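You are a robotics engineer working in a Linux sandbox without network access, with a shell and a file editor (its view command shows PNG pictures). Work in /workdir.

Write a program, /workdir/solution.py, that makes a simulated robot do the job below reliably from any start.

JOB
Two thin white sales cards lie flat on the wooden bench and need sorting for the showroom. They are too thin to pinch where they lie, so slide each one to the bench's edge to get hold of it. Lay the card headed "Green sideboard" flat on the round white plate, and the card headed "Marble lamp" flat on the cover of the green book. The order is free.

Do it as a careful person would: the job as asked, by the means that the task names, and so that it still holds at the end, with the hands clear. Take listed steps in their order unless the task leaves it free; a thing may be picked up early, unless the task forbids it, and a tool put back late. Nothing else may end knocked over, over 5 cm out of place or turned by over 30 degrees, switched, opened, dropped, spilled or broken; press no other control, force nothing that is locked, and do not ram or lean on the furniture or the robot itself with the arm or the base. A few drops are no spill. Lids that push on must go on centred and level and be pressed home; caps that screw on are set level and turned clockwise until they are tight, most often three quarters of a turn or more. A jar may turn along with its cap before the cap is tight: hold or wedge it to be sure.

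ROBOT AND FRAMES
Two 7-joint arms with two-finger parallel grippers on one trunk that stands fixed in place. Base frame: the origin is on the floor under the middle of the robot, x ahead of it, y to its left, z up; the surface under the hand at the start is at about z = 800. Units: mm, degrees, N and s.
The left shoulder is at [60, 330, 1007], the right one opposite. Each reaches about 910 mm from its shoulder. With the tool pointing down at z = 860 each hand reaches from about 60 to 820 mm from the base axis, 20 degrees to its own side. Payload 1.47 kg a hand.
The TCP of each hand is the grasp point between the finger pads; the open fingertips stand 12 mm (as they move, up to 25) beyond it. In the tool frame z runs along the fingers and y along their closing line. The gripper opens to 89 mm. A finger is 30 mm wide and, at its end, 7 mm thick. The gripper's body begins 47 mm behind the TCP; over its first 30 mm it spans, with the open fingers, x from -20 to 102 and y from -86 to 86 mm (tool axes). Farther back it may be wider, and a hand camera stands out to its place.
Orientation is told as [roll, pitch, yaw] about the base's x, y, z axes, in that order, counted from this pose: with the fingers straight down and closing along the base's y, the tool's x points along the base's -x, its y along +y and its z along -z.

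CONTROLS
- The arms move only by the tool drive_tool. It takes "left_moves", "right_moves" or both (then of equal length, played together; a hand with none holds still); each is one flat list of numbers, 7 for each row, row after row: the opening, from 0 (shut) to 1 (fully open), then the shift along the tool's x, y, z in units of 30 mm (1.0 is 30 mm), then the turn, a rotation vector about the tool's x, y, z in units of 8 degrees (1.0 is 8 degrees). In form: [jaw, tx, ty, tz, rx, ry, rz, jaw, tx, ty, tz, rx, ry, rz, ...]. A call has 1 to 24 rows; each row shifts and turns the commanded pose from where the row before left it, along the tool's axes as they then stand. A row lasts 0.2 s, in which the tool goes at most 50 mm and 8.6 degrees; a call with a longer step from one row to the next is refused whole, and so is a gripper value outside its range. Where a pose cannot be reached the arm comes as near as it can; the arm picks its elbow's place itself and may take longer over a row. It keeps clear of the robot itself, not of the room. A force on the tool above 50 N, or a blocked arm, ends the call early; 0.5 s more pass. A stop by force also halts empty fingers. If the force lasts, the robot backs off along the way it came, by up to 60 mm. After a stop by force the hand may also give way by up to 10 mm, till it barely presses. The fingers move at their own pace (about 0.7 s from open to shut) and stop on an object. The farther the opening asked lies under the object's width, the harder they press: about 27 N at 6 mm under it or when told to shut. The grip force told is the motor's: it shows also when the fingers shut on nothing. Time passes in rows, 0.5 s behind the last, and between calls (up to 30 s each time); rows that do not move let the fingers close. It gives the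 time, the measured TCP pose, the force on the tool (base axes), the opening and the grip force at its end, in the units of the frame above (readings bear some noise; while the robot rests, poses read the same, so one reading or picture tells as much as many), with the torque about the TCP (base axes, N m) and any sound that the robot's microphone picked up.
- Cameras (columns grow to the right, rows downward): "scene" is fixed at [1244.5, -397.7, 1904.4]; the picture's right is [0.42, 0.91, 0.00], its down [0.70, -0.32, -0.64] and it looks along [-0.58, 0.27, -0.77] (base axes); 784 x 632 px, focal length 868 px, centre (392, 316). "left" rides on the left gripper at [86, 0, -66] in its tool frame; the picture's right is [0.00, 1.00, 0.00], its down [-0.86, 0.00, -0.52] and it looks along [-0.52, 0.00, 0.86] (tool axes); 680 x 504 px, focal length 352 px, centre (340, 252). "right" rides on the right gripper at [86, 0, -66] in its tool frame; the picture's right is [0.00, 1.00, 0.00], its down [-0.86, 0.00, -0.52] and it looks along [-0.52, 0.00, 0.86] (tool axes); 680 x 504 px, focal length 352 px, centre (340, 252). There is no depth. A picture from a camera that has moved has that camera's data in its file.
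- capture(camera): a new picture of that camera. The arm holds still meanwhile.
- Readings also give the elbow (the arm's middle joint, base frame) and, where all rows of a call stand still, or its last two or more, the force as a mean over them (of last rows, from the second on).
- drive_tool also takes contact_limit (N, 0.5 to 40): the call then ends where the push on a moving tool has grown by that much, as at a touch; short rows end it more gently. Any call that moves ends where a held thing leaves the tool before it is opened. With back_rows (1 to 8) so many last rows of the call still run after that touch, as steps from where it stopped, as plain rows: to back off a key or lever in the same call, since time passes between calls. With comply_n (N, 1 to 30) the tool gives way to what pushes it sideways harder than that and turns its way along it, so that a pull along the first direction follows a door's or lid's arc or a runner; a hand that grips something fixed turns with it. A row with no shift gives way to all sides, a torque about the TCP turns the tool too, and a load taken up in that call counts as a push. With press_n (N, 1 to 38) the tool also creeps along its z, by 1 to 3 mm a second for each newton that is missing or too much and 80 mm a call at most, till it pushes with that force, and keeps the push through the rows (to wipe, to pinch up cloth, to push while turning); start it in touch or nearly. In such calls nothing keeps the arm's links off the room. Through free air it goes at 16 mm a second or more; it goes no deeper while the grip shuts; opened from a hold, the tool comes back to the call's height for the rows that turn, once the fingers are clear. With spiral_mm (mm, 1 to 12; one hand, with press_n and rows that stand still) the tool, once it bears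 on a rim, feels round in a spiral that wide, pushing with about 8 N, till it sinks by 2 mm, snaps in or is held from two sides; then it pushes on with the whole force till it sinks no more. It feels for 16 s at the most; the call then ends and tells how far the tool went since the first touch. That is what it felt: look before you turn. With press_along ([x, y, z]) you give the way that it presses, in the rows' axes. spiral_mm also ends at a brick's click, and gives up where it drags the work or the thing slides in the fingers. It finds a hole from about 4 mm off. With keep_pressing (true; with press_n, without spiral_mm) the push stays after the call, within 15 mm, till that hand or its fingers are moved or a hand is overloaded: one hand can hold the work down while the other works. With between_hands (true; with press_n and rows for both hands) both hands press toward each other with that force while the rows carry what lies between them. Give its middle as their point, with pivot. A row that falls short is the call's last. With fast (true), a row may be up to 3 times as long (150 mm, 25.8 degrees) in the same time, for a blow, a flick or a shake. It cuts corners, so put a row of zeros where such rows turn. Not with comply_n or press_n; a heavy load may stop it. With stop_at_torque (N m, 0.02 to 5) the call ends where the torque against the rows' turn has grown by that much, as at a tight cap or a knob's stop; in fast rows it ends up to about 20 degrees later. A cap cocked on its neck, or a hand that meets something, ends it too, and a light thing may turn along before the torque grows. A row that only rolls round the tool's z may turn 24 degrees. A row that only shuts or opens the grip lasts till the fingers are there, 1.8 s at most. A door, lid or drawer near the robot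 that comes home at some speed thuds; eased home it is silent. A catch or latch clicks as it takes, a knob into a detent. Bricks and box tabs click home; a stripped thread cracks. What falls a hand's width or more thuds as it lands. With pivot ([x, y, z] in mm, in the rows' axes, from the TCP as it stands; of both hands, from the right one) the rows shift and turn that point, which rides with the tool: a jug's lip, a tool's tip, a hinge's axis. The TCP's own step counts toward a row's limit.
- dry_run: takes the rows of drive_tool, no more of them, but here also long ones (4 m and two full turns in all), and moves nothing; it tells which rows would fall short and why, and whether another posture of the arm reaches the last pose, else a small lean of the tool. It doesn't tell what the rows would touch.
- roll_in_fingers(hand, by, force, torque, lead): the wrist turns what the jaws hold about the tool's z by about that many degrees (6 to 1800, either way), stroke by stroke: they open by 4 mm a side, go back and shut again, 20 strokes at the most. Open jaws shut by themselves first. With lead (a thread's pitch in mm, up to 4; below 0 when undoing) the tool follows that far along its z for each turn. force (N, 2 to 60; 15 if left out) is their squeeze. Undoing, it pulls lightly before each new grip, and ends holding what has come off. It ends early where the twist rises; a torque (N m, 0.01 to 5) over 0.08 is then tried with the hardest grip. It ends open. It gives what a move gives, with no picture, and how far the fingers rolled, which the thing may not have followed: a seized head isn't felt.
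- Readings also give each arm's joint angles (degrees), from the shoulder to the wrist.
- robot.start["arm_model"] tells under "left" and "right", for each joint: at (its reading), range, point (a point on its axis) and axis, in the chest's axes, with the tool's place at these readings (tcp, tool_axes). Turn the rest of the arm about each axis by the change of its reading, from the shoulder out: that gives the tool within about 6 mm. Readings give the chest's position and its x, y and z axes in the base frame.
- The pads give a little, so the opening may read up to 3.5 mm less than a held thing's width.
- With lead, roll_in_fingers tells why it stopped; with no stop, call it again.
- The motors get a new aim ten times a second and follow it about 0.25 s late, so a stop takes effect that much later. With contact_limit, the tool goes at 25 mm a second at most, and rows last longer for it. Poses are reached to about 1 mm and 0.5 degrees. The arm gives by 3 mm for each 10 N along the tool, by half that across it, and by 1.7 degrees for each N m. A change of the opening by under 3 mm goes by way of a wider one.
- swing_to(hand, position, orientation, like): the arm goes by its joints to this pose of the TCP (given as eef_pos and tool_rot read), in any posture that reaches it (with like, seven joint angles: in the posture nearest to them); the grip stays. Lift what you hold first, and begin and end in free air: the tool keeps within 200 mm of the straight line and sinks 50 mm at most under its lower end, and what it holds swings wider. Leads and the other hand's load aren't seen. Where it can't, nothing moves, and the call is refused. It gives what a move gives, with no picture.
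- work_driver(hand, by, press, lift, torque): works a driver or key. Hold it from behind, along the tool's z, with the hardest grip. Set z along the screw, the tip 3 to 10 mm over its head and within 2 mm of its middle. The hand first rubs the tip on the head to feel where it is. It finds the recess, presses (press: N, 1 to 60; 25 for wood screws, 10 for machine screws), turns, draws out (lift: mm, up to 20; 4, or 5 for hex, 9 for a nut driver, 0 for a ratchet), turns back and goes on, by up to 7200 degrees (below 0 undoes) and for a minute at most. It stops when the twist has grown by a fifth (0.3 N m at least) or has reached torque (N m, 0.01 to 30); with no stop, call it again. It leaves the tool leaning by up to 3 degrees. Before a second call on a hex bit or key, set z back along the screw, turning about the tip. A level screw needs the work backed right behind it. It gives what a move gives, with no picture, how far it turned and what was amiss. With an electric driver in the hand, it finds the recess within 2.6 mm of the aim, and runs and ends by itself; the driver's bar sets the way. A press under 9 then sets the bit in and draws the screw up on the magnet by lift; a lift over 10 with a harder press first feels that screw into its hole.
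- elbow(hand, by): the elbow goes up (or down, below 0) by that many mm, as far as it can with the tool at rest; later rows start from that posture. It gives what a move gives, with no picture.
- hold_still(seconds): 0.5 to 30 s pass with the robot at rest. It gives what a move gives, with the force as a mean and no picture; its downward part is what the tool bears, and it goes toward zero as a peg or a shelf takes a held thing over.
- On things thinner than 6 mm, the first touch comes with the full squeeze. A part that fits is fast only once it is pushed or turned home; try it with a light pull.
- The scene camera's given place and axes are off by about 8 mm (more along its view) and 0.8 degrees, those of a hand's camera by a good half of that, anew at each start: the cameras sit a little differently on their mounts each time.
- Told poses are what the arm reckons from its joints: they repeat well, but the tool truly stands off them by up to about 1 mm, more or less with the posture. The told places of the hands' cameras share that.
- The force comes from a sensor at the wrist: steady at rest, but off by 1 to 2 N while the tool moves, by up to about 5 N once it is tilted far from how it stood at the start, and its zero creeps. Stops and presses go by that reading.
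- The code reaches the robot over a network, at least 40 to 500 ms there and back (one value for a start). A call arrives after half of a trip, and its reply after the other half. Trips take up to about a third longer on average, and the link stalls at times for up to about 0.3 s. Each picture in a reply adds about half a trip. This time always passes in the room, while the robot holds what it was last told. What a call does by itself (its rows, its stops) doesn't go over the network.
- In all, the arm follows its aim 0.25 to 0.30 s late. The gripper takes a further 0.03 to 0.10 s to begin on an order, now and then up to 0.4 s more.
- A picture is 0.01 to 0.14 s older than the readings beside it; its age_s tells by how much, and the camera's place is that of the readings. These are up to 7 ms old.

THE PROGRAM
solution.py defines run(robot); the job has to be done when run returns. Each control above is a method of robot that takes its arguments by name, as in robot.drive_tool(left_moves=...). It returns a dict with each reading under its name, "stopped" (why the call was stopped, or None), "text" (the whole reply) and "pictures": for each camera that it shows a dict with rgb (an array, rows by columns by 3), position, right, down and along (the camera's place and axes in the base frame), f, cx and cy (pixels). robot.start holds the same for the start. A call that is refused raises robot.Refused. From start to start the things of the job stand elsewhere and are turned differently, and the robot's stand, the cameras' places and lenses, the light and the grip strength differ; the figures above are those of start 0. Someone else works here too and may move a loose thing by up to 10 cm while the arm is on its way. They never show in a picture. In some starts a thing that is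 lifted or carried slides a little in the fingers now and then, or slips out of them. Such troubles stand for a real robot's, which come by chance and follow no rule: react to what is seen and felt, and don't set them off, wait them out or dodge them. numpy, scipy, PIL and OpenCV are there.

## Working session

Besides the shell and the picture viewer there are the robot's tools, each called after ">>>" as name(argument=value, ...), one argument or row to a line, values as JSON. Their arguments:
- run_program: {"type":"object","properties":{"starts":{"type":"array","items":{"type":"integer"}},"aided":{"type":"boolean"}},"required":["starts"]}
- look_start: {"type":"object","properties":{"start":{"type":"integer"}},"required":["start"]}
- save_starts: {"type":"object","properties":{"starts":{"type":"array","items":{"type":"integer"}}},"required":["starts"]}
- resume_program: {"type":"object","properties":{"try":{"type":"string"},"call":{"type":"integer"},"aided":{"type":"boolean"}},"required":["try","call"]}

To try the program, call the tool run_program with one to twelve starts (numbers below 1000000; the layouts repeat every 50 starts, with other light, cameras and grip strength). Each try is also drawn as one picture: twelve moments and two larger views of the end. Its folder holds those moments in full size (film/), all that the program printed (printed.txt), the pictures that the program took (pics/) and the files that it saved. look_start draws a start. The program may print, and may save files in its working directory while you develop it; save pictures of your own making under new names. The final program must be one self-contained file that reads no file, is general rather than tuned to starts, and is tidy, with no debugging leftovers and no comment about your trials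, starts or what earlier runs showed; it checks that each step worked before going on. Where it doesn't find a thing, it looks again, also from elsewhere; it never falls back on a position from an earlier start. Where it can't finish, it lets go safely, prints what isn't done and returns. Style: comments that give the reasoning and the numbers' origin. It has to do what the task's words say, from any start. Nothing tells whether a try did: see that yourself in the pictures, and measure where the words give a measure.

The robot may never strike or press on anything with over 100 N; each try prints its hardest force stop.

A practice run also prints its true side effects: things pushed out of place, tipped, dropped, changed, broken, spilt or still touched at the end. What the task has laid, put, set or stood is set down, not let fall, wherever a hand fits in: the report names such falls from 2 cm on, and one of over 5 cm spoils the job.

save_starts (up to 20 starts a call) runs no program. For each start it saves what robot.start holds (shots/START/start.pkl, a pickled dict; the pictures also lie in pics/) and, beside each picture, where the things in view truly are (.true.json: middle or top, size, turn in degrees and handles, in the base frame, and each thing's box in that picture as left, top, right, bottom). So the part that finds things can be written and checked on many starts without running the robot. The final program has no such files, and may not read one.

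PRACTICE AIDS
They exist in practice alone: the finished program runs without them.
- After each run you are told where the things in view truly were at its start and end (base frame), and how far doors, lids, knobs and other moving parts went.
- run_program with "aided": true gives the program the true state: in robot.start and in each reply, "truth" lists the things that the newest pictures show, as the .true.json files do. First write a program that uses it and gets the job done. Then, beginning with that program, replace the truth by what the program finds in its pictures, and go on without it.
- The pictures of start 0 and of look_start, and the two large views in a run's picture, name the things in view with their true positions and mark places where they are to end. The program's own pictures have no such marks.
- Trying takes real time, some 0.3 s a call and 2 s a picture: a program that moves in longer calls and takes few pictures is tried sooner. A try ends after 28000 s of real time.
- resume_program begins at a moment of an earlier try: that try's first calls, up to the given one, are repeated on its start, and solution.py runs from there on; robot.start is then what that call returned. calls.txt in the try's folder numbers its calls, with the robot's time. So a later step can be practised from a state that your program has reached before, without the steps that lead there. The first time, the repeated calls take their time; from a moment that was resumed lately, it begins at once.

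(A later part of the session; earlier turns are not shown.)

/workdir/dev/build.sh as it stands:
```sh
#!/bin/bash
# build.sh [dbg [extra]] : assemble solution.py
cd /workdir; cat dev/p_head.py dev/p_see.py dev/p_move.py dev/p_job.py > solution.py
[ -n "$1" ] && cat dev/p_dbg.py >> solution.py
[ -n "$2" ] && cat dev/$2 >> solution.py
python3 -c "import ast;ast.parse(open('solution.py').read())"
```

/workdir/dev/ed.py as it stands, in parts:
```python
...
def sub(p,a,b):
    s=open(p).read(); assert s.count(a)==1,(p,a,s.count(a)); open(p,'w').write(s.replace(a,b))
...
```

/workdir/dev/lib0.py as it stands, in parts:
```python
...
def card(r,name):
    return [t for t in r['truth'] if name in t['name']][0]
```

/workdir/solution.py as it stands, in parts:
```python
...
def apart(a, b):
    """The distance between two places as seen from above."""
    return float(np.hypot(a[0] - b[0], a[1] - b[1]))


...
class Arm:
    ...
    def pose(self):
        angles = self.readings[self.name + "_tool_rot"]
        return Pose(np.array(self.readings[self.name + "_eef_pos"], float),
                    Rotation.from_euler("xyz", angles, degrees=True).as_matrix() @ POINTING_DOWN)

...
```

```bash
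cd /workdir; sed -n 1,330p dev/p_job.py
```

```text
# ---------------------------------------------------------------- the job

CARD_RIM = np.vstack([rectangle(CARD, 4.0)[0], CARD * np.array([(1, 1), (-1, 1), (-1, -1), (1, -1)])])
FINGER_HALF_WIDTH = 15.0
OVERHANG = 30.0      # of the card's middle line: the pads are 38 mm long
STAYS_ON = 14.0      # the card's middle stays this far inside the edge: its rounding and thrice the error of sight
DRAG_FORCE = 8.0     # on a card on the bench
LIGHT_FORCE = 4.0    # on a card on the plate or the book: about their own weight, too little to tip or shift them
PRESS_BEHIND = 12.0  # the fingertips press this far beyond the card's middle, so they stay over the bench
PINCH_GAP = 22.0     # the opening round a card
PINCH_PITCH = 8.0    # as level as the arm gets over the robot's own stand when the bench is at its nearest
RAMP_PITCH = 46.0    # steep enough for the card to slide off the pad and the knuckle to clear the plate's rim
KNUCKLE = (42.5, 61.5)  # the gripper's lowest point at that opening: behind and below the TCP; felt on the bench

# Where along the edge a hand can pinch, counted toward its own side, with a cost in mm of dragging. Farther
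# out its own shoulder is in the way and in the middle the robot's mast; beyond that it reaches across.
PINCH_SPOTS = [(105, 0), (88, 15), (122, 15), (-90, 300), (-120, 300)]

# From where one hand watches the other lay a card: the camera's height, its distance back from the place, and
# its swing toward the bench's back, which takes the arm past the other's forearm. The steepest view comes first;
# the second is in reach over a plate far out to the side as well.
WATCHING = [(460, 110, 15), (460, 230, 15), (380, 230, 30), (500, 170, 0)]

# Where to look for things whose place is not known: the front of the bench, its back, then in between and aside.
SEARCH_POINTS = [(420, 150), (420, -150), (660, 230), (660, -130), (450, 330), (450, -330), (440, 20),
                 (660, 40), (660, 400), (660, -330), (540, 150), (540, -150)]


def outside_by(kind, pose, points):
    """How far points lie outside a thing, seen from above; below 0 inside it."""
    local = (points - pose.at) @ turn(UP * yaw_of(pose.axes[:, 0]))[:, :2]
    if kind == "plate":
        return np.linalg.norm(local, axis=-1) - PLATE_RADIUS
    beyond = abs(local) - (BOOK if kind == "book" else CARD)
    return np.linalg.norm(np.maximum(beyond, 0), axis=-1) + np.minimum(beyond.max(axis=-1), 0)


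def stands_out(card, direction, width):
    """How far a card reaches from its middle in a direction, within a band so wide to each side."""
    rim = place(card, CARD_RIM) - card.at
    return (rim @ direction)[abs(rim @ np.cross(card.axes[:, 2], direction)) <= width].max()


class Job:
    def __init__(self, robot):
        self.robot = robot
        readings = dict(robot.start)
        self.left, self.right = Arm(robot, "left", readings), Arm(robot, "right", readings)
        self.bench = BENCH_Z
        self.edge = None
        self.things = {}  # poses by heading, "plate" and "book"
        self.calibrated = set()
        self.attempts = dict.fromkeys(JOBS, 0)
        self.carrying = None  # the heading of the card last taken up
        self.laid = set()     # the headings last seen where they belong

    def other(self, arm):
        return self.right if arm is self.left else self.left

    def arm_for(self, point):
        return self.left if point[1] > 0 else self.right

    def carrier(self, name):
        """The hand that lays a card: each serves the place that lies more to its side."""
        between = (self.things["plate"].at[1] + self.things["book"].at[1]) / 2
        return self.left if self.things[JOBS[name]].at[1] > between else self.right

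    def plane(self, point, height):
        return Pose(np.array([point[0], point[1], self.bench + height]), np.eye(3))

    # ------------------------------------------------------------ finding things

    def look(self, point, height, arm=None, back=40.0, yaw=None):
        """A picture from above a point of the bench, with the other hand out of the way."""
        arm = arm or self.arm_for(point)
        self.other(arm).park()
        arm.go_to_see(self.plane(point, 0).at, height, back, yaw)
        return arm.view()

    def lying_cards(self, view, point, half):
        """The cards round a point, on the bench or on something, by heading (None: could not be read)."""
        # On the plate one end of a card's border may be lost in the slope, which leaves three quarters of it.
        fits = detect(view, "card", [self.plane(point, 3), self.plane(point, 22)], (half, half), 0.6)
        return {read_heading(view, f.pose): f for f in reversed(fits)}

    def leaning_cards(self, view, point):
        """The same for cards that lean steeply on the plate's rim or on a side of the book near a point."""
        planes = []
        for kind in TOP.keys() & self.things.keys():
            thing = self.things[kind]
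            for spot, normal in zip(*(every[::15] for every in OUTLINES[kind])):
                if apart(place(thing, spot), point) < 140:
                    hinge = np.cross(UP, thing.axes[:, :2] @ normal)
                    planes += [Pose(place(thing, spot), turn(hinge * tilt)) for tilt in (22, 33, 44)]
        return {read_heading(view, f.pose): f for f in reversed(detect(view, "card", planes, (120, 120), 0.6))}

    def find_place(self, view, kind, point, half, least):
        fits = detect(view, kind, [self.plane(point, TOP[kind])], (half, half), least)
        return fits[0].pose if fits else None

    def survey(self):
        """Looks for everything anew: where it was last seen, then at card-like glimpses, then all over.

        A card that is not found is left out, so that the other one can still be done."""
        wanted = [*sorted(JOBS, key=lambda name: name != self.carrying), *TOP]
        last_seen, found, glimpses = dict(self.things), {}, []
        search = list(SEARCH_POINTS)
        backs = cycle((40, -50, 130))  # a lamp's glare on a card moves off it with the camera
        for _ in range(len(search) + 10):
            missing = [name for name in wanted if name not in found]
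            if not missing and self.edge:
                break
            hint = next((name for name in missing if name in last_seen), None)
            if hint:
                point, height, back = last_seen.pop(hint).at, 320, 40
            elif glimpses and any(name in JOBS for name in missing):
                point, height, back = glimpses.pop(), 240, next(backs)
            elif search:
                point, height, back = search.pop(0), 340, 40
            else:
                break
            view = self.look(point, height, back=back, yaw=0)
            cards = self.lying_cards(view, point, 330)
            if self.carrying in missing and self.carrying not in cards:
                cards.update(self.leaning_cards(view, point))
            for name, card in cards.items():
                # A card that is partly hidden at the picture's margin gets a look of its own.
                if name and (card.seen > 0.8 or apart(card.pose.at, point) < 60):
                    found.setdefault(name, card.pose)
                elif name not in found and all(apart(card.pose.at, found[key].at) > 40 for key in JOBS if key in found):
                    glimpses.append(card.pose.at)
            for kind in TOP:
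                # A card may hide part of the outline; right where the thing was, half of it is proof enough.
                pose = None if kind in found else self.find_place(view, kind, point, 330, 0.5 if kind == hint else 0.7)
                if pose:
                    found[kind] = pose
            self.edge = self.edge or find_edge(view, self.plane((point[0] - 80, point[1]), 0), (160, 280))
        lost = [kind for kind in TOP if kind not in found] + ["bench's edge"] * (not self.edge)
        self.things = {**self.things, **found} if lost else found
        if lost:
            raise Trouble("not found: the " + ", the ".join(lost))

    def calibrate(self, arm, cards):
        """Measures how a camera sits on its mount, from the nearest of these cards seen from three directions."""
        point = min(cards, key=lambda card: apart(card.at, arm.shoulder)).at
        sightings = []
        for height, back, swing in ((330, 40, 0), (200, -100, 40), (200, -100, -40)):
            view = self.look(point, height, arm, back, arm.bearing(point) + swing)
            fits = detect(view, "card", [self.plane(point, 0)], (110, 110), 0.8)
            if not fits:
                raise Trouble("a card is no longer where it was")
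            sightings.append((view, fits[0]))
        solved = solve_mount(sightings)
        if not solved:
            raise Trouble("three views of a card disagree")
        arm.mount, card = solved
        self.bench, self.edge = float(card.at[2]), None
        self.calibrated.add(arm)

    # ------------------------------------------------------------ judging

    def room(self, name, points, kinds=None):
        """How far points are from the things other than the named card."""
        return np.min([outside_by(kind, pose, points) for kind, pose in self.things.items()
                       if kind != name and (kinds is None or kind in kinds)], axis=0)

    def lies_on_bench(self, name):
        card = self.things[name]
        if self.room(name, place(card, CARD_RIM), TOP).min() > 3:
            return True
        # A corner can lie under the plate's rim; a card that leans on the plate or the book tilts by over 8 degrees.
        return tilt_of(card) < 5 and self.room(name, card.at, TOP) > 0

    def is_laid(self, name):
        """Whether a card lies flat in the middle of its plate or book."""
        card, kind = self.things[name], JOBS[name]
        off = apart(card.at, self.things[kind].at)
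        over = outside_by(kind, self.things[kind], corners(card)).max()
        # 13 mm off its middle, the plate's slope tilts a card by 5 degrees. Across the book a card barely fits.
        centred = off < 13 if kind == "plate" else over < -1 or off < 5
        return centred and tilt_of(card) < 8

    # ------------------------------------------------------------ sliding

    def on_edge(self, y):
        sideways = self.edge.axes[:, 1]
        return self.edge.at + sideways * (y - self.edge.at[1]) / sideways[1]

    def brink(self, card, along):
        """Where a card's middle has to be for the pinch, at this y on the edge."""
        inward = self.edge.axes[:, 0]
        return self.on_edge(along) + inward * max(STAYS_ON, stands_out(card, -inward, 2.5) - OVERHANG)

    def route(self, name):
        """The cheapest way for a card to the edge, straight or by one bend, that touches nothing on the bench.

        Gives (cost, bends, y on the edge), or None."""
        card = self.things[name]
        rim = (np.vstack([place(card, CARD_RIM[::3]), corners(card)]) - card.at) * [1, 1, 0]
        needed = min(12.0, self.room(name, card.at + rim).min() - 1)

        def free(start, end):
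            way = np.linspace(start, end, int(apart(start, end) / 8) + 2)
            return self.room(name, way[:, None] + rim).min() >= needed

        bends = [self.edge.at + self.edge.axes @ (inward, y - self.edge.at[1], 0)
                 for inward in range(40, 330, 30) for y in range(-450, 451, 30)]
        options = []
        for spot, cost in PINCH_SPOTS:
            along = spot * self.carrier(name).side
            end = self.brink(card, along)
            if self.room(name, end + rim).min() >= 10:
                options.append((cost + apart(card.at, end), [], along, end))
                options += [(cost + 30 + apart(card.at, b) + apart(b, end), [b], along, end) for b in bends]
        for cost, way, along, end in sorted(options, key=lambda option: option[0]):
            stops = [card.at, *way, end]
            if all(free(a, b) for a, b in zip(stops, stops[1:])):
                return cost, way, along
        return None

    def come_over(self, name):
        """Brings the nearer hand over a card and makes sure that it is still there. Gives that hand."""
        planned = self.things[name]
        arm = self.arm_for(planned.at)
        fits = detect(self.look(planned.at, 220, arm, 0, 0), "card", [planned], (100, 100), 0.55)
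        if not fits or apart(fits[0].pose.at, planned.at) > 10:
            raise Trouble(f'"{name}" is not where it was')
        self.things[name] = fits[0].pose
        return arm

    def far_in(self, point):
        """Whether a hand's camera, standing out 100 mm, would come near the tall things at the bench's back."""
        return (point - self.edge.at) @ self.edge.axes[:, 0] > 280

    def press_on(self, arm, card, offset, axes):
        """Sets the shut fingertips on a card, beside its middle by an offset."""
        spot = card.at + offset
        spot[2] -= offset @ card.axes[:, 2] / card.axes[2, 2]
        above = np.array([spot[0], spot[1], max(spot[2] + 15, self.bench + TOP["book"] + 12) + TIP])
        if arm.pose.at[2] < above[2] - 3:
            arm.lift(above[2] - arm.pose.at[2])
        arm.gap = 0.0
        arm.move(Pose(above, axes))
        if not arm.move(Pose(spot + UP * (TIP - 10), axes), step=5, touch=3):
            raise Trouble("the fingertips found no card under them")
        if abs(arm.pose.at[2] - TIP - spot[2]) > 8:
            raise Trouble("the fingertips met something other than the card")

    def slide(self, name, stops, offset, force):
        """Drags a card through the stops, each a function from its pose to (where to, whether it is there).

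        Between the pulls the dragging hand's own camera checks where the card has got to."""
        arm = self.come_over(name)
        card = self.things[name]
        # The camera looks back at the edge, or from the side where there is no room for it.
        axes = camera_on_top(90, -80 * arm.side if self.far_in(card.at) else 0)
        self.press_on(arm, card, offset, axes)
        for _ in range(24):
            view = arm.view()
            fits = detect(view, "card", [card], (110, 110), 0.45)
            if not fits or apart(fits[0].pose.at, card.at) > 22:
                raise Trouble(f'"{name}" is not under the fingertips')
            self.things[name] = card = fits[0].pose
            near_edge = self.on_edge(card.at[1])
            if apart(card.at, near_edge) < 70:
                # Seen in the same picture as the card, the edge shares any error with it.
                edge = find_edge(view, Pose(near_edge, self.edge.axes), (16, 130))
                if edge and abs((edge.at - near_edge) @ self.edge.axes[:, 0]) < 5:
                    self.edge = Pose(edge.at, self.edge.axes)
            while stops and stops[0](card)[1]:
                stops = stops[1:]
            if not stops:
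                arm.lift(95)
                return
            if apart(arm.pose.at, card.at + offset) > 9:
                self.press_on(arm, card, offset, axes)
                continue
            pull = level(stops[0](card)[0] - card.at)
            start = arm.pose.at
            unhindered = arm.drag(pull * min(1.0, 80 / np.linalg.norm(pull)), force)
            card = Pose(card.at + level(arm.pose.at - start), card.axes)
            if not unhindered:
                self.press_on(arm, card, offset, axes)
        raise Trouble(f'"{name}" does not follow the fingertips')

    def slide_to_edge(self, name, bends, along):
        def at_brink(card):
            goal = self.brink(card, along)
            across, aside, _ = (goal - card.at) @ self.edge.axes
            return goal, -4 < across < 2 and abs(aside) < 9

        # A line fitted elsewhere may be several mm off here, so the edge is measured where the card will cross it.
        spot = self.on_edge(along)
        view = self.look(spot + self.edge.axes[:, 0] * 50, 280, self.arm_for(self.things[name].at), 0, 0)
        edge = find_edge(view, Pose(spot, self.edge.axes), (30, 220))
        if not edge:
            raise Trouble("the bench's edge cannot be made out")
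        self.edge = edge
        stops = [lambda card, bend=bend: (bend, apart(card.at, bend) < 8) for bend in bends]
        self.slide(name, stops + [at_brink], self.edge.axes[:, 0] * PRESS_BEHIND, DRAG_FORCE)

    def push(self, name, kind):
        """Pushes a card that leans on the book or the plate's rim down its own slope, by its raised end.

        Pressing would wedge it: on 15 degrees or more the fingertips only slide down its face."""
        arm = self.come_over(name)
        card, thing = self.things[name], self.things[kind]
        down = heading_to(yaw_of(card.axes[:, 2]))
        if down @ (card.at - thing.at) < 0:
            raise Trouble(f'"{name}" does not lean away from the {kind}')
        # The shut fingers are 14 mm thick; they come down 8 mm behind the card and pass 2.5 mm over the thing.
        start = card.at - down * (stands_out(card, -down, FINGER_HALF_WIDTH + 5) + 15)
        line = np.linspace(start, card.at, 80)
        end = line[abs(outside_by(kind, thing, line)).argmin()]
        start[2] = end[2] = self.bench + TOP[kind] + 2.5 + TIP
        # Their flat side leads, with the camera toward the bench's back only if there is room for it.
        yaws = [(yaw_of(down) + 180 + quarter) % 360 - 180 for quarter in (-90, 90)]
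        yaws = [yaw for yaw in yaws if abs(yaw) > 60 or not self.far_in(start)]
        axes = camera_on_top(90, min(yaws, key=lambda yaw: abs(yaw + 30 * arm.side)))
        above = Pose(np.append(start[:2], corners(card)[:, 2].max() + 15 + TIP), axes)
        arm.gap = 0.0
        arm.move(above)
        if arm.move(Pose(start, axes), Pose(end, axes), step=5, touch=3):
            raise Trouble(f'the fingertips met something on their way to push "{name}"')
        # The last few mm, too low to be pushed, are dragged off: right over its support the card is not wedged.
        arm.move(Pose(end - UP * 6, axes), step=2, touch=2)
        arm.drag(down * 35, LIGHT_FORCE)
        arm.lift(95)

    def free_places(self, name, near):
```

```bash
cd /workdir; sed -n 331,640p dev/p_job.py; cat dev/p_dbg.py; cat dev/ed.py
```

```text
        """Places on the front of the bench: those with 20 mm to spare round a card first, the nearest first."""
        places = [self.edge.at + self.edge.axes @ (inward, y - self.edge.at[1], 0)
                  for inward in range(90, 231, 20) for y in range(-300, 401, 20)]
        needed = np.linalg.norm(CARD) + 20
        return sorted(places, key=lambda p: apart(p, near) + 1000 * max(0.0, needed - self.room(name, p)))

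    # ------------------------------------------------------------ pinching

    def pinch(self, name, arm):
        """Takes a card that stands out over the edge and lifts it over the bench."""
        card, watcher = self.things[name], self.other(arm)
        inward = self.edge.axes[:, 0]
        inside = (card.at - self.edge.at) @ inward
        on_edge = np.append((card.at - inward * inside)[:2], self.bench + 1)
        axes = arm.jaws_level(PINCH_PITCH, yaw_of(inward))
        # The lower finger goes down 9 mm short of the card, counting a band 8 mm wider than itself.
        short = stands_out(card, -inward, FINGER_HALF_WIDTH + 8) - inside + 9
        ready = on_edge - inward * short - axes[:, 2] * TIP

        # Dragging may have taken the elbow far round; the pinch needs it where the rest posture puts it.
        self.withdraw()
        arm.move(Pose(on_edge + inward * 25 + UP * 130, camera_on_top(90, 0)))
        arm.gap = PINCH_GAP
        arm.move(Pose(on_edge - inward * 30 + UP * 130, axes), Pose(ready + UP * 60, axes))
        watcher.go_to_see(on_edge + inward * 70, 330, 80)
        arm.move(Pose(ready, axes), step=20)
        seen = detect(watcher.view(), "card", [card], (110, 110), 0.6)
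        if not seen or apart(seen[0].pose.at, card.at) > 7:
            raise Trouble(f'"{name}" is no longer at the edge')

        # The lower fingertip feels for the bench's front; the upper one passes over the card.
        if not arm.move(Pose(ready + inward * (short + 8), axes), step=4, touch=3):
            raise Trouble("the lower finger did not find the bench's front")
        felt = (arm.pose.at + axes[:, 2] * TIP - on_edge) @ inward
        if felt < -8:
            raise Trouble("the fingers met something short of the bench")
        # Level with the middle of the pads, the card is hardly levered when they shut.
        arm.move(Pose(ready + inward * (short + felt - 2) + UP * 2, axes))
        arm.set_gap(0.0)
        ahead, aside = (card.at + inward * felt - arm.pose.at) @ self.edge.axes[:, :2]
        tilt = turn(self.edge.axes[:, 1] * PINCH_PITCH)
        flat = turn(UP * yaw_of(card.axes[:, 0]))
        arm.held = Pose((tilt @ self.edge.axes @ (ahead, aside, 0)) @ axes, axes.T @ tilt @ flat)
        # Up past the edge, then in over the bench at once, so that a card that slips does not fall to the floor.
        at = arm.pose.at
        arm.move(Pose(at + UP * 16, axes), Pose(at + UP * 52 + inward * 45, axes), step=12)
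        self.measure_hold(arm, watcher.view())

    def measure_hold(self, arm, view):
        """Measures how the card sits in the fingers. Tells whether this picture showed it."""
        at, axes = arm.pose
        expected = Pose(at + axes @ arm.held.at, axes @ arm.held.axes)
        normal = arm.face_up(axes)
        for card in detect(view, "card", [expected], (130, 130), 0.5):
            in_plane = abs((card.pose.at - at) @ normal) < 9 and card.pose.axes[:, 2] @ normal > np.cos(np.radians(7))
            if in_plane and outside_by("card", card.pose, at + axes[:, 2] * (TIP - 5)) < 0:
                # It lies in the pads' plane; only its place and turn within that plane are taken from the picture.
                middle = place(expected, view.on_plane(view.pixels(card.pose.at)[None], expected)[0])
                twist = yaw_of(card.pose.axes[:, 0] @ expected.axes)
                arm.held = Pose((middle - at) @ axes, arm.held.axes @ turn(UP * twist))
                return True
        return False

    # ------------------------------------------------------------ laying down

    def ground(self, kind, point):
        """The height of the surface at a point of the plate, the book or the bench."""
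        if kind == "plate":
            # The plate's bottom is 6 mm high and flat out to 66 mm; from there it rises evenly to the rim.
            return self.bench + np.interp(apart(point, self.things[kind].at), (66, 96), (6, TOP[kind]))
        return self.bench + TOP.get(kind, 0.0)

    def laying(self, arm, kind, middle, yaw):
        """The tool's poses that lay the held card with its middle at a point: far end down, then the release."""
        rim = place(arm.held, CARD_RIM)
        far = rim[:, 2].max()
        near = rim[abs(rim[:, 0]) <= FINGER_HALF_WIDTH + 2, 2].min()  # the card's end that rests on the lower pad
        ahead = heading_to(yaw)
        height = self.bench + REST.get(kind, 0.0)
        # On a level surface the card skids on by about 4 mm as it comes down; the plate's slope stops it.
        skid = 0.0 if kind == "plate" else 4.0
        far_end = (np.append(middle[:2], height) + ahead * (far - arm.held.at[2] - skid)
                   - arm.jaws_level(0, yaw)[:, 0] * arm.held.at[0])

        # As flat as it can be with the opened knuckle 4 mm clear of whatever is under it.
        for pitch in np.arange(14.0, RAMP_PITCH):
            axes = arm.jaws_level(pitch, yaw)
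            down = Pose(far_end + UP - axes[:, 2] * far, axes)
            knuckle = down.at - axes[:, 2] * KNUCKLE[0] - arm.face_up(axes) * KNUCKLE[1]
            under = [TOP[k] for k in TOP if k == kind or outside_by(k, self.things[k], knuckle) < 45]
            if knuckle[2] > self.bench + max(under, default=0.0) + 4:
                break

        # The opened hand steepens and draws back so that the far end stays where it is while the near end
        # slides down the pad. The pad's lip is 5 mm over the fingertip's underside, which keeps 3 mm clear.
        axes = arm.jaws_level(RAMP_PITCH, yaw)
        length = far - near
        last = far_end - ahead * (length + 12)
        lip = max(self.ground(kind, last + axes[:, 0] * s * FINGER_HALF_WIDTH) for s in (-1, 1))
        lip = max(lip, height) + 8 - height
        release = []
        for on_pad in (min(TIP - near, 18.0), -10.0):
            rise = lip + max(on_pad, 0) * np.sin(np.radians(RAMP_PITCH))
            near_end = far_end - ahead * (np.sqrt(length ** 2 - rise ** 2) - min(on_pad, 0)) + UP * rise
            lower_lip = near_end + axes[:, 2] * max(on_pad, 0)
            release.append(Pose(lower_lip - axes[:, 2] * TIP + arm.face_up(axes) * PINCH_GAP / 2, axes))
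        return down, release

    def laying_yaws(self, arm, kind, middle):
        """The directions from which the hand may lay the card, the best first.

        Pointing 20 to 75 degrees outward of the line from its shoulder, the wrist neither straightens nor runs
        out of turn; beyond 45 degrees it would cross the other arm. On the book the card should lie lengthwise."""
        straight = arm.side * arm.bearing(middle)
        yaws = arm.side * np.arange(straight + 20, max(straight + 21, min(straight + 75, 46)), 3.0)

        def cost(yaw):
            awkward = abs(arm.side * yaw - straight - 35) / 10
            if kind != "book":
                return awkward
            card = Pose(middle, arm.jaws_level(0, yaw) @ arm.held.axes)
            return awkward + max(outside_by(kind, self.things[kind], corners(card)).max(), -22)

        return sorted(yaws, key=cost)

    def hover(self, arm, kind, middle):
        """Carries the card to just above where it is to lie. Gives the direction chosen."""
        # Low, so that a card that slips has no way to fall: its far end, and with it the knuckle, passes 8 mm
        # over the tallest thing within 100 mm (a card's half diagonal and a margin) of the way.
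        way = np.linspace(arm.pose.at, middle, 20)
        tallest = max((TOP[k] for k in TOP if outside_by(k, self.things[k], way).min() < 100), default=0.0)
        now = yaw_of(arm.pose.axes[:, 2])
        for yaw in self.laying_yaws(arm, kind, middle)[::2][:5]:
            down, release = self.laying(arm, kind, middle, yaw)
            over = Pose(down.at + UP * (tallest + 8 - REST.get(kind, 0.0)), down.axes)
            # The hand dips its fingers in the first 60 mm of the way, which lifts the knuckle. If it can, it turns
            # outward then, and inward only afterwards: that keeps the wrist away from its own shoulder.
            rest_of_way = max(0.0, 1 - 60 / max(apart(arm.pose.at, over.at), 1.0))
            for early in sorted((yaw, now), key=lambda angle: -arm.side * angle):
                dipped = Pose(over.at + level(arm.pose.at - over.at) * rest_of_way,
                              turn(UP * (early - yaw)) @ over.axes)
                if arm.can_reach(dipped, over, down, *release):
                    arm.move(dipped, over, step=30, turn_step=5)
                    return yaw
        raise Trouble(f"the {kind} is out of reach")

    def set_down(self, arm, kind, middle, yaw):
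        down, release = self.laying(arm, kind, middle, yaw)
        arm.move(Pose(down.at + UP * max(8.0, arm.pose.at[2] - down.at[2] - 5), down.axes), step=15)
        arm.move(down, step=5, touch=4)
        arm.held = None
        arm.set_gap(PINCH_GAP)
        arm.move(*release, step=4, turn_step=3)
        away = release[-1].at - heading_to(yaw) * 20
        arm.move(Pose(away + UP * 20, release[-1].axes), Pose(away + UP * 80, release[-1].axes), step=15)

    def watch(self, arm, kind):
        """With the other hand's camera, measures the hovering card and the plate or book under it.

        What stays hidden from every side has not left its place under the hand, so its last measure stands."""
        watcher, point = self.other(arm), self.plane(self.things[kind].at, 0).at
        card_seen, target = False, None
        for height, back, swing in WATCHING:
            goal = watcher.vantage(point, height, back, watcher.bearing(point) + swing * arm.side)
            if watcher.can_reach(goal):
                watcher.move(goal)
                view = watcher.view()
                watcher.park()  # by the way it came, before the working arm moves across that way
                arm.check_hold()
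                card_seen = self.measure_hold(arm, view) or card_seen
                target = self.find_place(view, kind, point, 260, 0.4) or target
                if card_seen and target:
                    break
        self.things[kind] = target or self.things[kind]

    def lay(self, name, arm):
        """Lays the held card on its plate or book, once a look from above shows both where they were thought."""
        kind = JOBS[name]
        self.other(arm).park()
        for _ in range(5):
            yaw = self.hover(arm, kind, self.things[kind].at)
            planned = self.laying(arm, kind, self.things[kind].at, yaw)[0]
            self.watch(arm, kind)
            if apart(self.laying(arm, kind, self.things[kind].at, yaw)[0].at, planned.at) < 12:
                self.set_down(arm, kind, self.things[kind].at, yaw)
                return
        raise Trouble(f'"{name}" and the {kind} do not stay in line')

    # ------------------------------------------------------------ the whole

    def put_aside(self, arm):
        """Sets a held card down on a free part of the bench, or else lowers it where it is."""
        try:
            self.other(arm).park()
            places = self.free_places(self.carrying, arm.pose.at)
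            # Nearer to the shoulder the arm would fold to the ends of its joints; farther it would stretch.
            middle = next(point for point in places if 480 < apart(point, arm.shoulder) < 750)
            self.set_down(arm, "bench", middle, self.hover(arm, "bench", middle))
            self.things[self.carrying] = Pose(middle, np.eye(3))
        except (Trouble, self.robot.Refused):
            if arm.held:
                arm.move(Pose(self.plane(arm.pose.at, 20).at, arm.pose.axes), step=5, touch=3)

    def withdraw(self):
        """Gets both hands empty and clear, from wherever they are."""
        for arm in sorted((self.left, self.right), key=lambda a: a.pose.at[2]):
            if arm.held and arm.pose.at[2] > self.bench + 15:
                self.put_aside(arm)
            at, axes = arm.pose
            if at[2] < self.bench + 120:
                if abs(axes[2, 2]) < 0.8:
                    # A card may be between the fingers or rest on the lower one: draw back before rising.
                    arm.held, arm.gap = None, PINCH_GAP
                    arm.drive(arm.rows([Pose(at - axes[:, 2] * 5, axes)], 2, 8)
                              + arm.rows([Pose(at - axes[:, 2] * 45, axes)], 10, 8))
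                arm.lift(self.bench + 130 - arm.pose.at[2])
        for arm in sorted((self.left, self.right), key=lambda a: -a.pose.at[2]):
            arm.park()

    def set_right(self, name):
        """For a card that has slipped onto the plate or the book, or was laid off the middle."""
        card = self.things[name]
        kind = min(TOP, key=lambda kind: outside_by(kind, self.things[kind], card.at))
        thing = self.things[kind]
        inside, outward = -outside_by(kind, thing, card.at), heading_to(yaw_of(card.at - thing.at))
        on_rim = kind == "plate" and outside_by(kind, thing, corners(card)).max() > 0
        if inside < 0 and tilt_of(card) > 7:
            self.push(name, kind)
        elif kind == JOBS[name] and not on_rim:
            # Pressed near its outer end, a card is helped along by the plate's slope. The whole fingertip
            # has to be on the card, and so far inside the rim or the cover that nothing tips.
            offset = outward * min(stands_out(card, outward, 5) - 22, inside - 20)
            self.slide(name, [lambda card: (thing.at, apart(card.at, thing.at) < 4)], offset, LIGHT_FORCE)
        else:
            # From the rim a card follows the fingertips only uphill, so it is taken off and begun anew. Pressed
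            # behind its middle, it tips outward once it is far enough over; the next step pushes it down.
            way = outward if on_rim else heading_to(yaw_of(self.free_places(name, card.at)[0] - card.at))
            self.slide(name, [lambda card: (card.at + way * 25, outside_by(kind, thing, card.at) > 3)],
                       -way * 15, LIGHT_FORCE)

    def advance(self, names):
        """Does the next thing that one of these cards needs."""
        routes = {name: self.route(name) if self.lies_on_bench(name) else (0.0,) for name in names}
        if not any(routes.values()):
            raise Trouble("no card has a free way to the edge")
        # The card with the shorter way goes first; one that has had three turns lets the other one go.
        name = min(filter(routes.get, names), key=lambda name: (self.attempts[name] // 3, routes[name][0]))
        self.attempts[name] += 1
        if not self.lies_on_bench(name):
            self.set_right(name)
            return
        self.carrying = name
        self.slide_to_edge(name, *routes[name][1:])
        arm = self.carrier(name)
        self.pinch(name, arm)
        try:
            self.lay(name, arm)
        finally:
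            at, axes = arm.pose
            self.things[name] = Pose(at + level(axes[:, 2]) * 60, np.eye(3))  # where to look for it first

    def work(self):
        """Looks, does one step and looks again, till both cards are seen in place or it has to give up."""
        troubles = 0
        for turns_left in reversed(range(24)):
            try:
                self.withdraw()
                self.survey()
                flat = [self.things[name] for name in JOBS if name in self.things and self.lies_on_bench(name)]
                if flat and len(self.calibrated) < 2:
                    for arm in (self.left, self.right):
                        if arm not in self.calibrated:
                            self.calibrate(arm, flat)
                    self.survey()
                seen = [name for name in JOBS if name in self.things]
                self.laid = set(filter(self.is_laid, seen))
                to_do = [name for name in seen if name not in self.laid]
                if len(self.laid) == len(JOBS) or not turns_left:
                    return
                if not to_do:
                    troubles += 2  # the whole bench has just been searched; a few more times are enough
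                    raise Trouble("not found: " + ", ".join(f'"{name}"' for name in JOBS if name not in seen))
                self.advance(to_do)
            except (Trouble, self.robot.Refused) as trouble:
                print("Looking again:", trouble)
                troubles += 1
                if troubles >= 12:
                    return


def run(robot):
    job = Job(robot)
    job.work()
    try:
        job.withdraw()
    except (Trouble, robot.Refused) as trouble:
        print("The hands could not be parked:", trouble)
    for name, kind in JOBS.items():
        if name in job.laid:
            print(f'"{name}" lies on the {kind}.')
        else:
            print(f'NOT DONE: "{name}" was not seen lying flat on the {kind}.')


# ================= development logging (not part of the final program)
import pickle as _pk, functools as _ft
np.set_printoptions(precision=1, suppress=True)
_NM={'Green sideboard':'sideboard sales card','Marble lamp':'lamp sales card','book':'dark linen book','plate':'side plate'}
_T={}; _LOG=[]
class _Spy:
    def __init__(s,r): s._r=r; s.start=r.start; s.Refused=r.Refused; s.n=0
    def __getattr__(s,k):
        f=getattr(s._r,k)
        def g(**kw):
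            s.n+=1
            r=f(**kw)
            for t in r.get('truth') or []: _T[t['name']]=t
            if k=='capture': _LOG.append((s.n,kw['camera'],dict(_T),{a.name:a.mount.copy() for a in (_J[0].left,_J[0].right)}))
            elif k=='dry_run':
                if 'every row' not in r['text']: print(f'    [{s.n}] dry:',r['text'][:170])
            else:
                h=kw.get('hand') or ('left' if 'left_moves' in kw else 'right')
                print(f"    [{s.n}] t={r['time_s']} {k[:5]} {h[0]} {r[h+'_eef_pos']} F={r[h+'_wrist_force']} w={r[h+'_width']} q={np.round(r[h+'_joint angles']).astype(int).tolist()} el={np.round(r[h+'_elbow']).astype(int).tolist()} {(r['stopped'] or '')[:100]}")
            return r
        return g
def _cmp(name,pose):
    t=_T.get(_NM[name]); y=yaw_of(pose.axes[:,0])
    if not t: return f"{name[:5]} {pose.at} y{y:.0f} t{tilt_of(pose):.1f}"
    c=np.array(t['centre']); c[2]=t['foot_top_z'][1] if name in TOP else c[2]
    return f"{name[:5]} {pose.at} err {pose.at-c}"+('' if name=='plate' else f" yerr {(y-t['yaw']+90)%180-90:.1f} tilt {tilt_of(pose):.1f}/{t['tilt']}")
_J=[]
def _wrap(name,after):
    f=getattr(Job,name)
    @_ft.wraps(f)
    def g(self,*a,**k):
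        print(f'> {name}',*[x if isinstance(x,(str,int,float)) else getattr(x,'name','') for x in a])
        r=f(self,*a,**k)
        if after: print('= '+name,after(self,a,r))
        return r
    setattr(Job,name,g)
_wrap('survey',lambda s,a,r:' | '.join(_cmp(k,v) for k,v in s.things.items())+f' | edge {s.edge.at} {yaw_of(s.edge.axes[:,0]):.1f}')
_wrap('calibrate',lambda s,a,r:f'{a[0].mount.round(2).tolist()} bench {s.bench:.1f}')
_wrap('slide',lambda s,a,r:_cmp(a[0],s.things[a[0]])+f' edge {s.edge.at}')
_wrap('measure_hold',lambda s,a,r:f'{r} held {a[0].held.at} '+_cmp(s.carrying,Pose(a[0].pose.at+a[0].pose.axes@a[0].held.at,a[0].pose.axes@a[0].held.axes)))
_wrap('watch',lambda s,a,r:_cmp(a[1],s.things[a[1]]))
_wrap('hover',lambda s,a,r:f'yaw {r:.0f}')
_wrap('set_down',lambda s,a,r:_cmp(a[1],s.things[a[1]]) if a[1] in TOP else '')
_wrap('pinch',None); _wrap('push',None); _wrap('set_right',None); _wrap('withdraw',None)
_init=Job.__init__
def _i(self,r): _J.append(self); _init(self,r)
Job.__init__=_i
_run=run
def run(robot):
    try: _run(_Spy(robot))
    finally: _pk.dump(_LOG,open('log.pkl','wb'))
    print('\n'.join([' '*100]*22))
H,S,M,J,D=['dev/p_%s.py'%n for n in ('head','see','move','job','dbg')]
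def sub(p,a,b):
    s=open(p).read(); assert s.count(a)==1,(p,a,s.count(a)); open(p,'w').write(s.replace(a,b))
def between(p,a,b,new):
    s=open(p).read(); assert s.count(a)==1,(p,a,s.count(a)); i=s.index(a); j=s.index(b,i); open(p,'w').write(s[:i]+new+s[j:])
```

```bash
cd /workdir; python3 - <<'E'
exec(open('dev/ed.py').read())
sub(J,"""                # A card that is partly hidden at the picture's margin gets a look of its own.
                if name and (card.seen > 0.8 or apart(card.pose.at, point) < 60):""",
"""                # With one end (a fifth of its border) cut off at the picture's margin, a card's distance is
                # ill defined, so such a card gets a look of its own.
                if name and (card.seen > 0.9 or apart(card.pose.at, point) < 60):""")
E
dev/build.sh; awk 'length>120{print FILENAME": "FNR": "length}' solution.py; python3 -m pyflakes solution.py 2>&1 | head; wc -l solution.py
python3 - <<'E'
import ast,re
s=open('/workdir/solution.py').read(); t=ast.parse(s)
names=set()
for n in ast.walk(t):
    if isinstance(n,(ast.FunctionDef,ast.ClassDef)): names.add(n.name)
    if isinstance(n,ast.Name) and isinstance(n.ctx,ast.Store): names.add(n.id)
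    if isinstance(n,ast.Attribute) and isinstance(n.ctx,ast.Store): names.add(n.attr)
    if isinstance(n,ast.arg): names.add(n.arg)
for n in sorted(names):
    if len(re.findall(r'\b'+re.escape(n)+r'\b',s))<2: print('once:',n)
E
grep -n -i -E "trial|start [0-9]|earlier|debug|run [0-9]|todo" solution.py
```

```text
python3.13: No module named pyflakes
1195 solution.py
once: run
```

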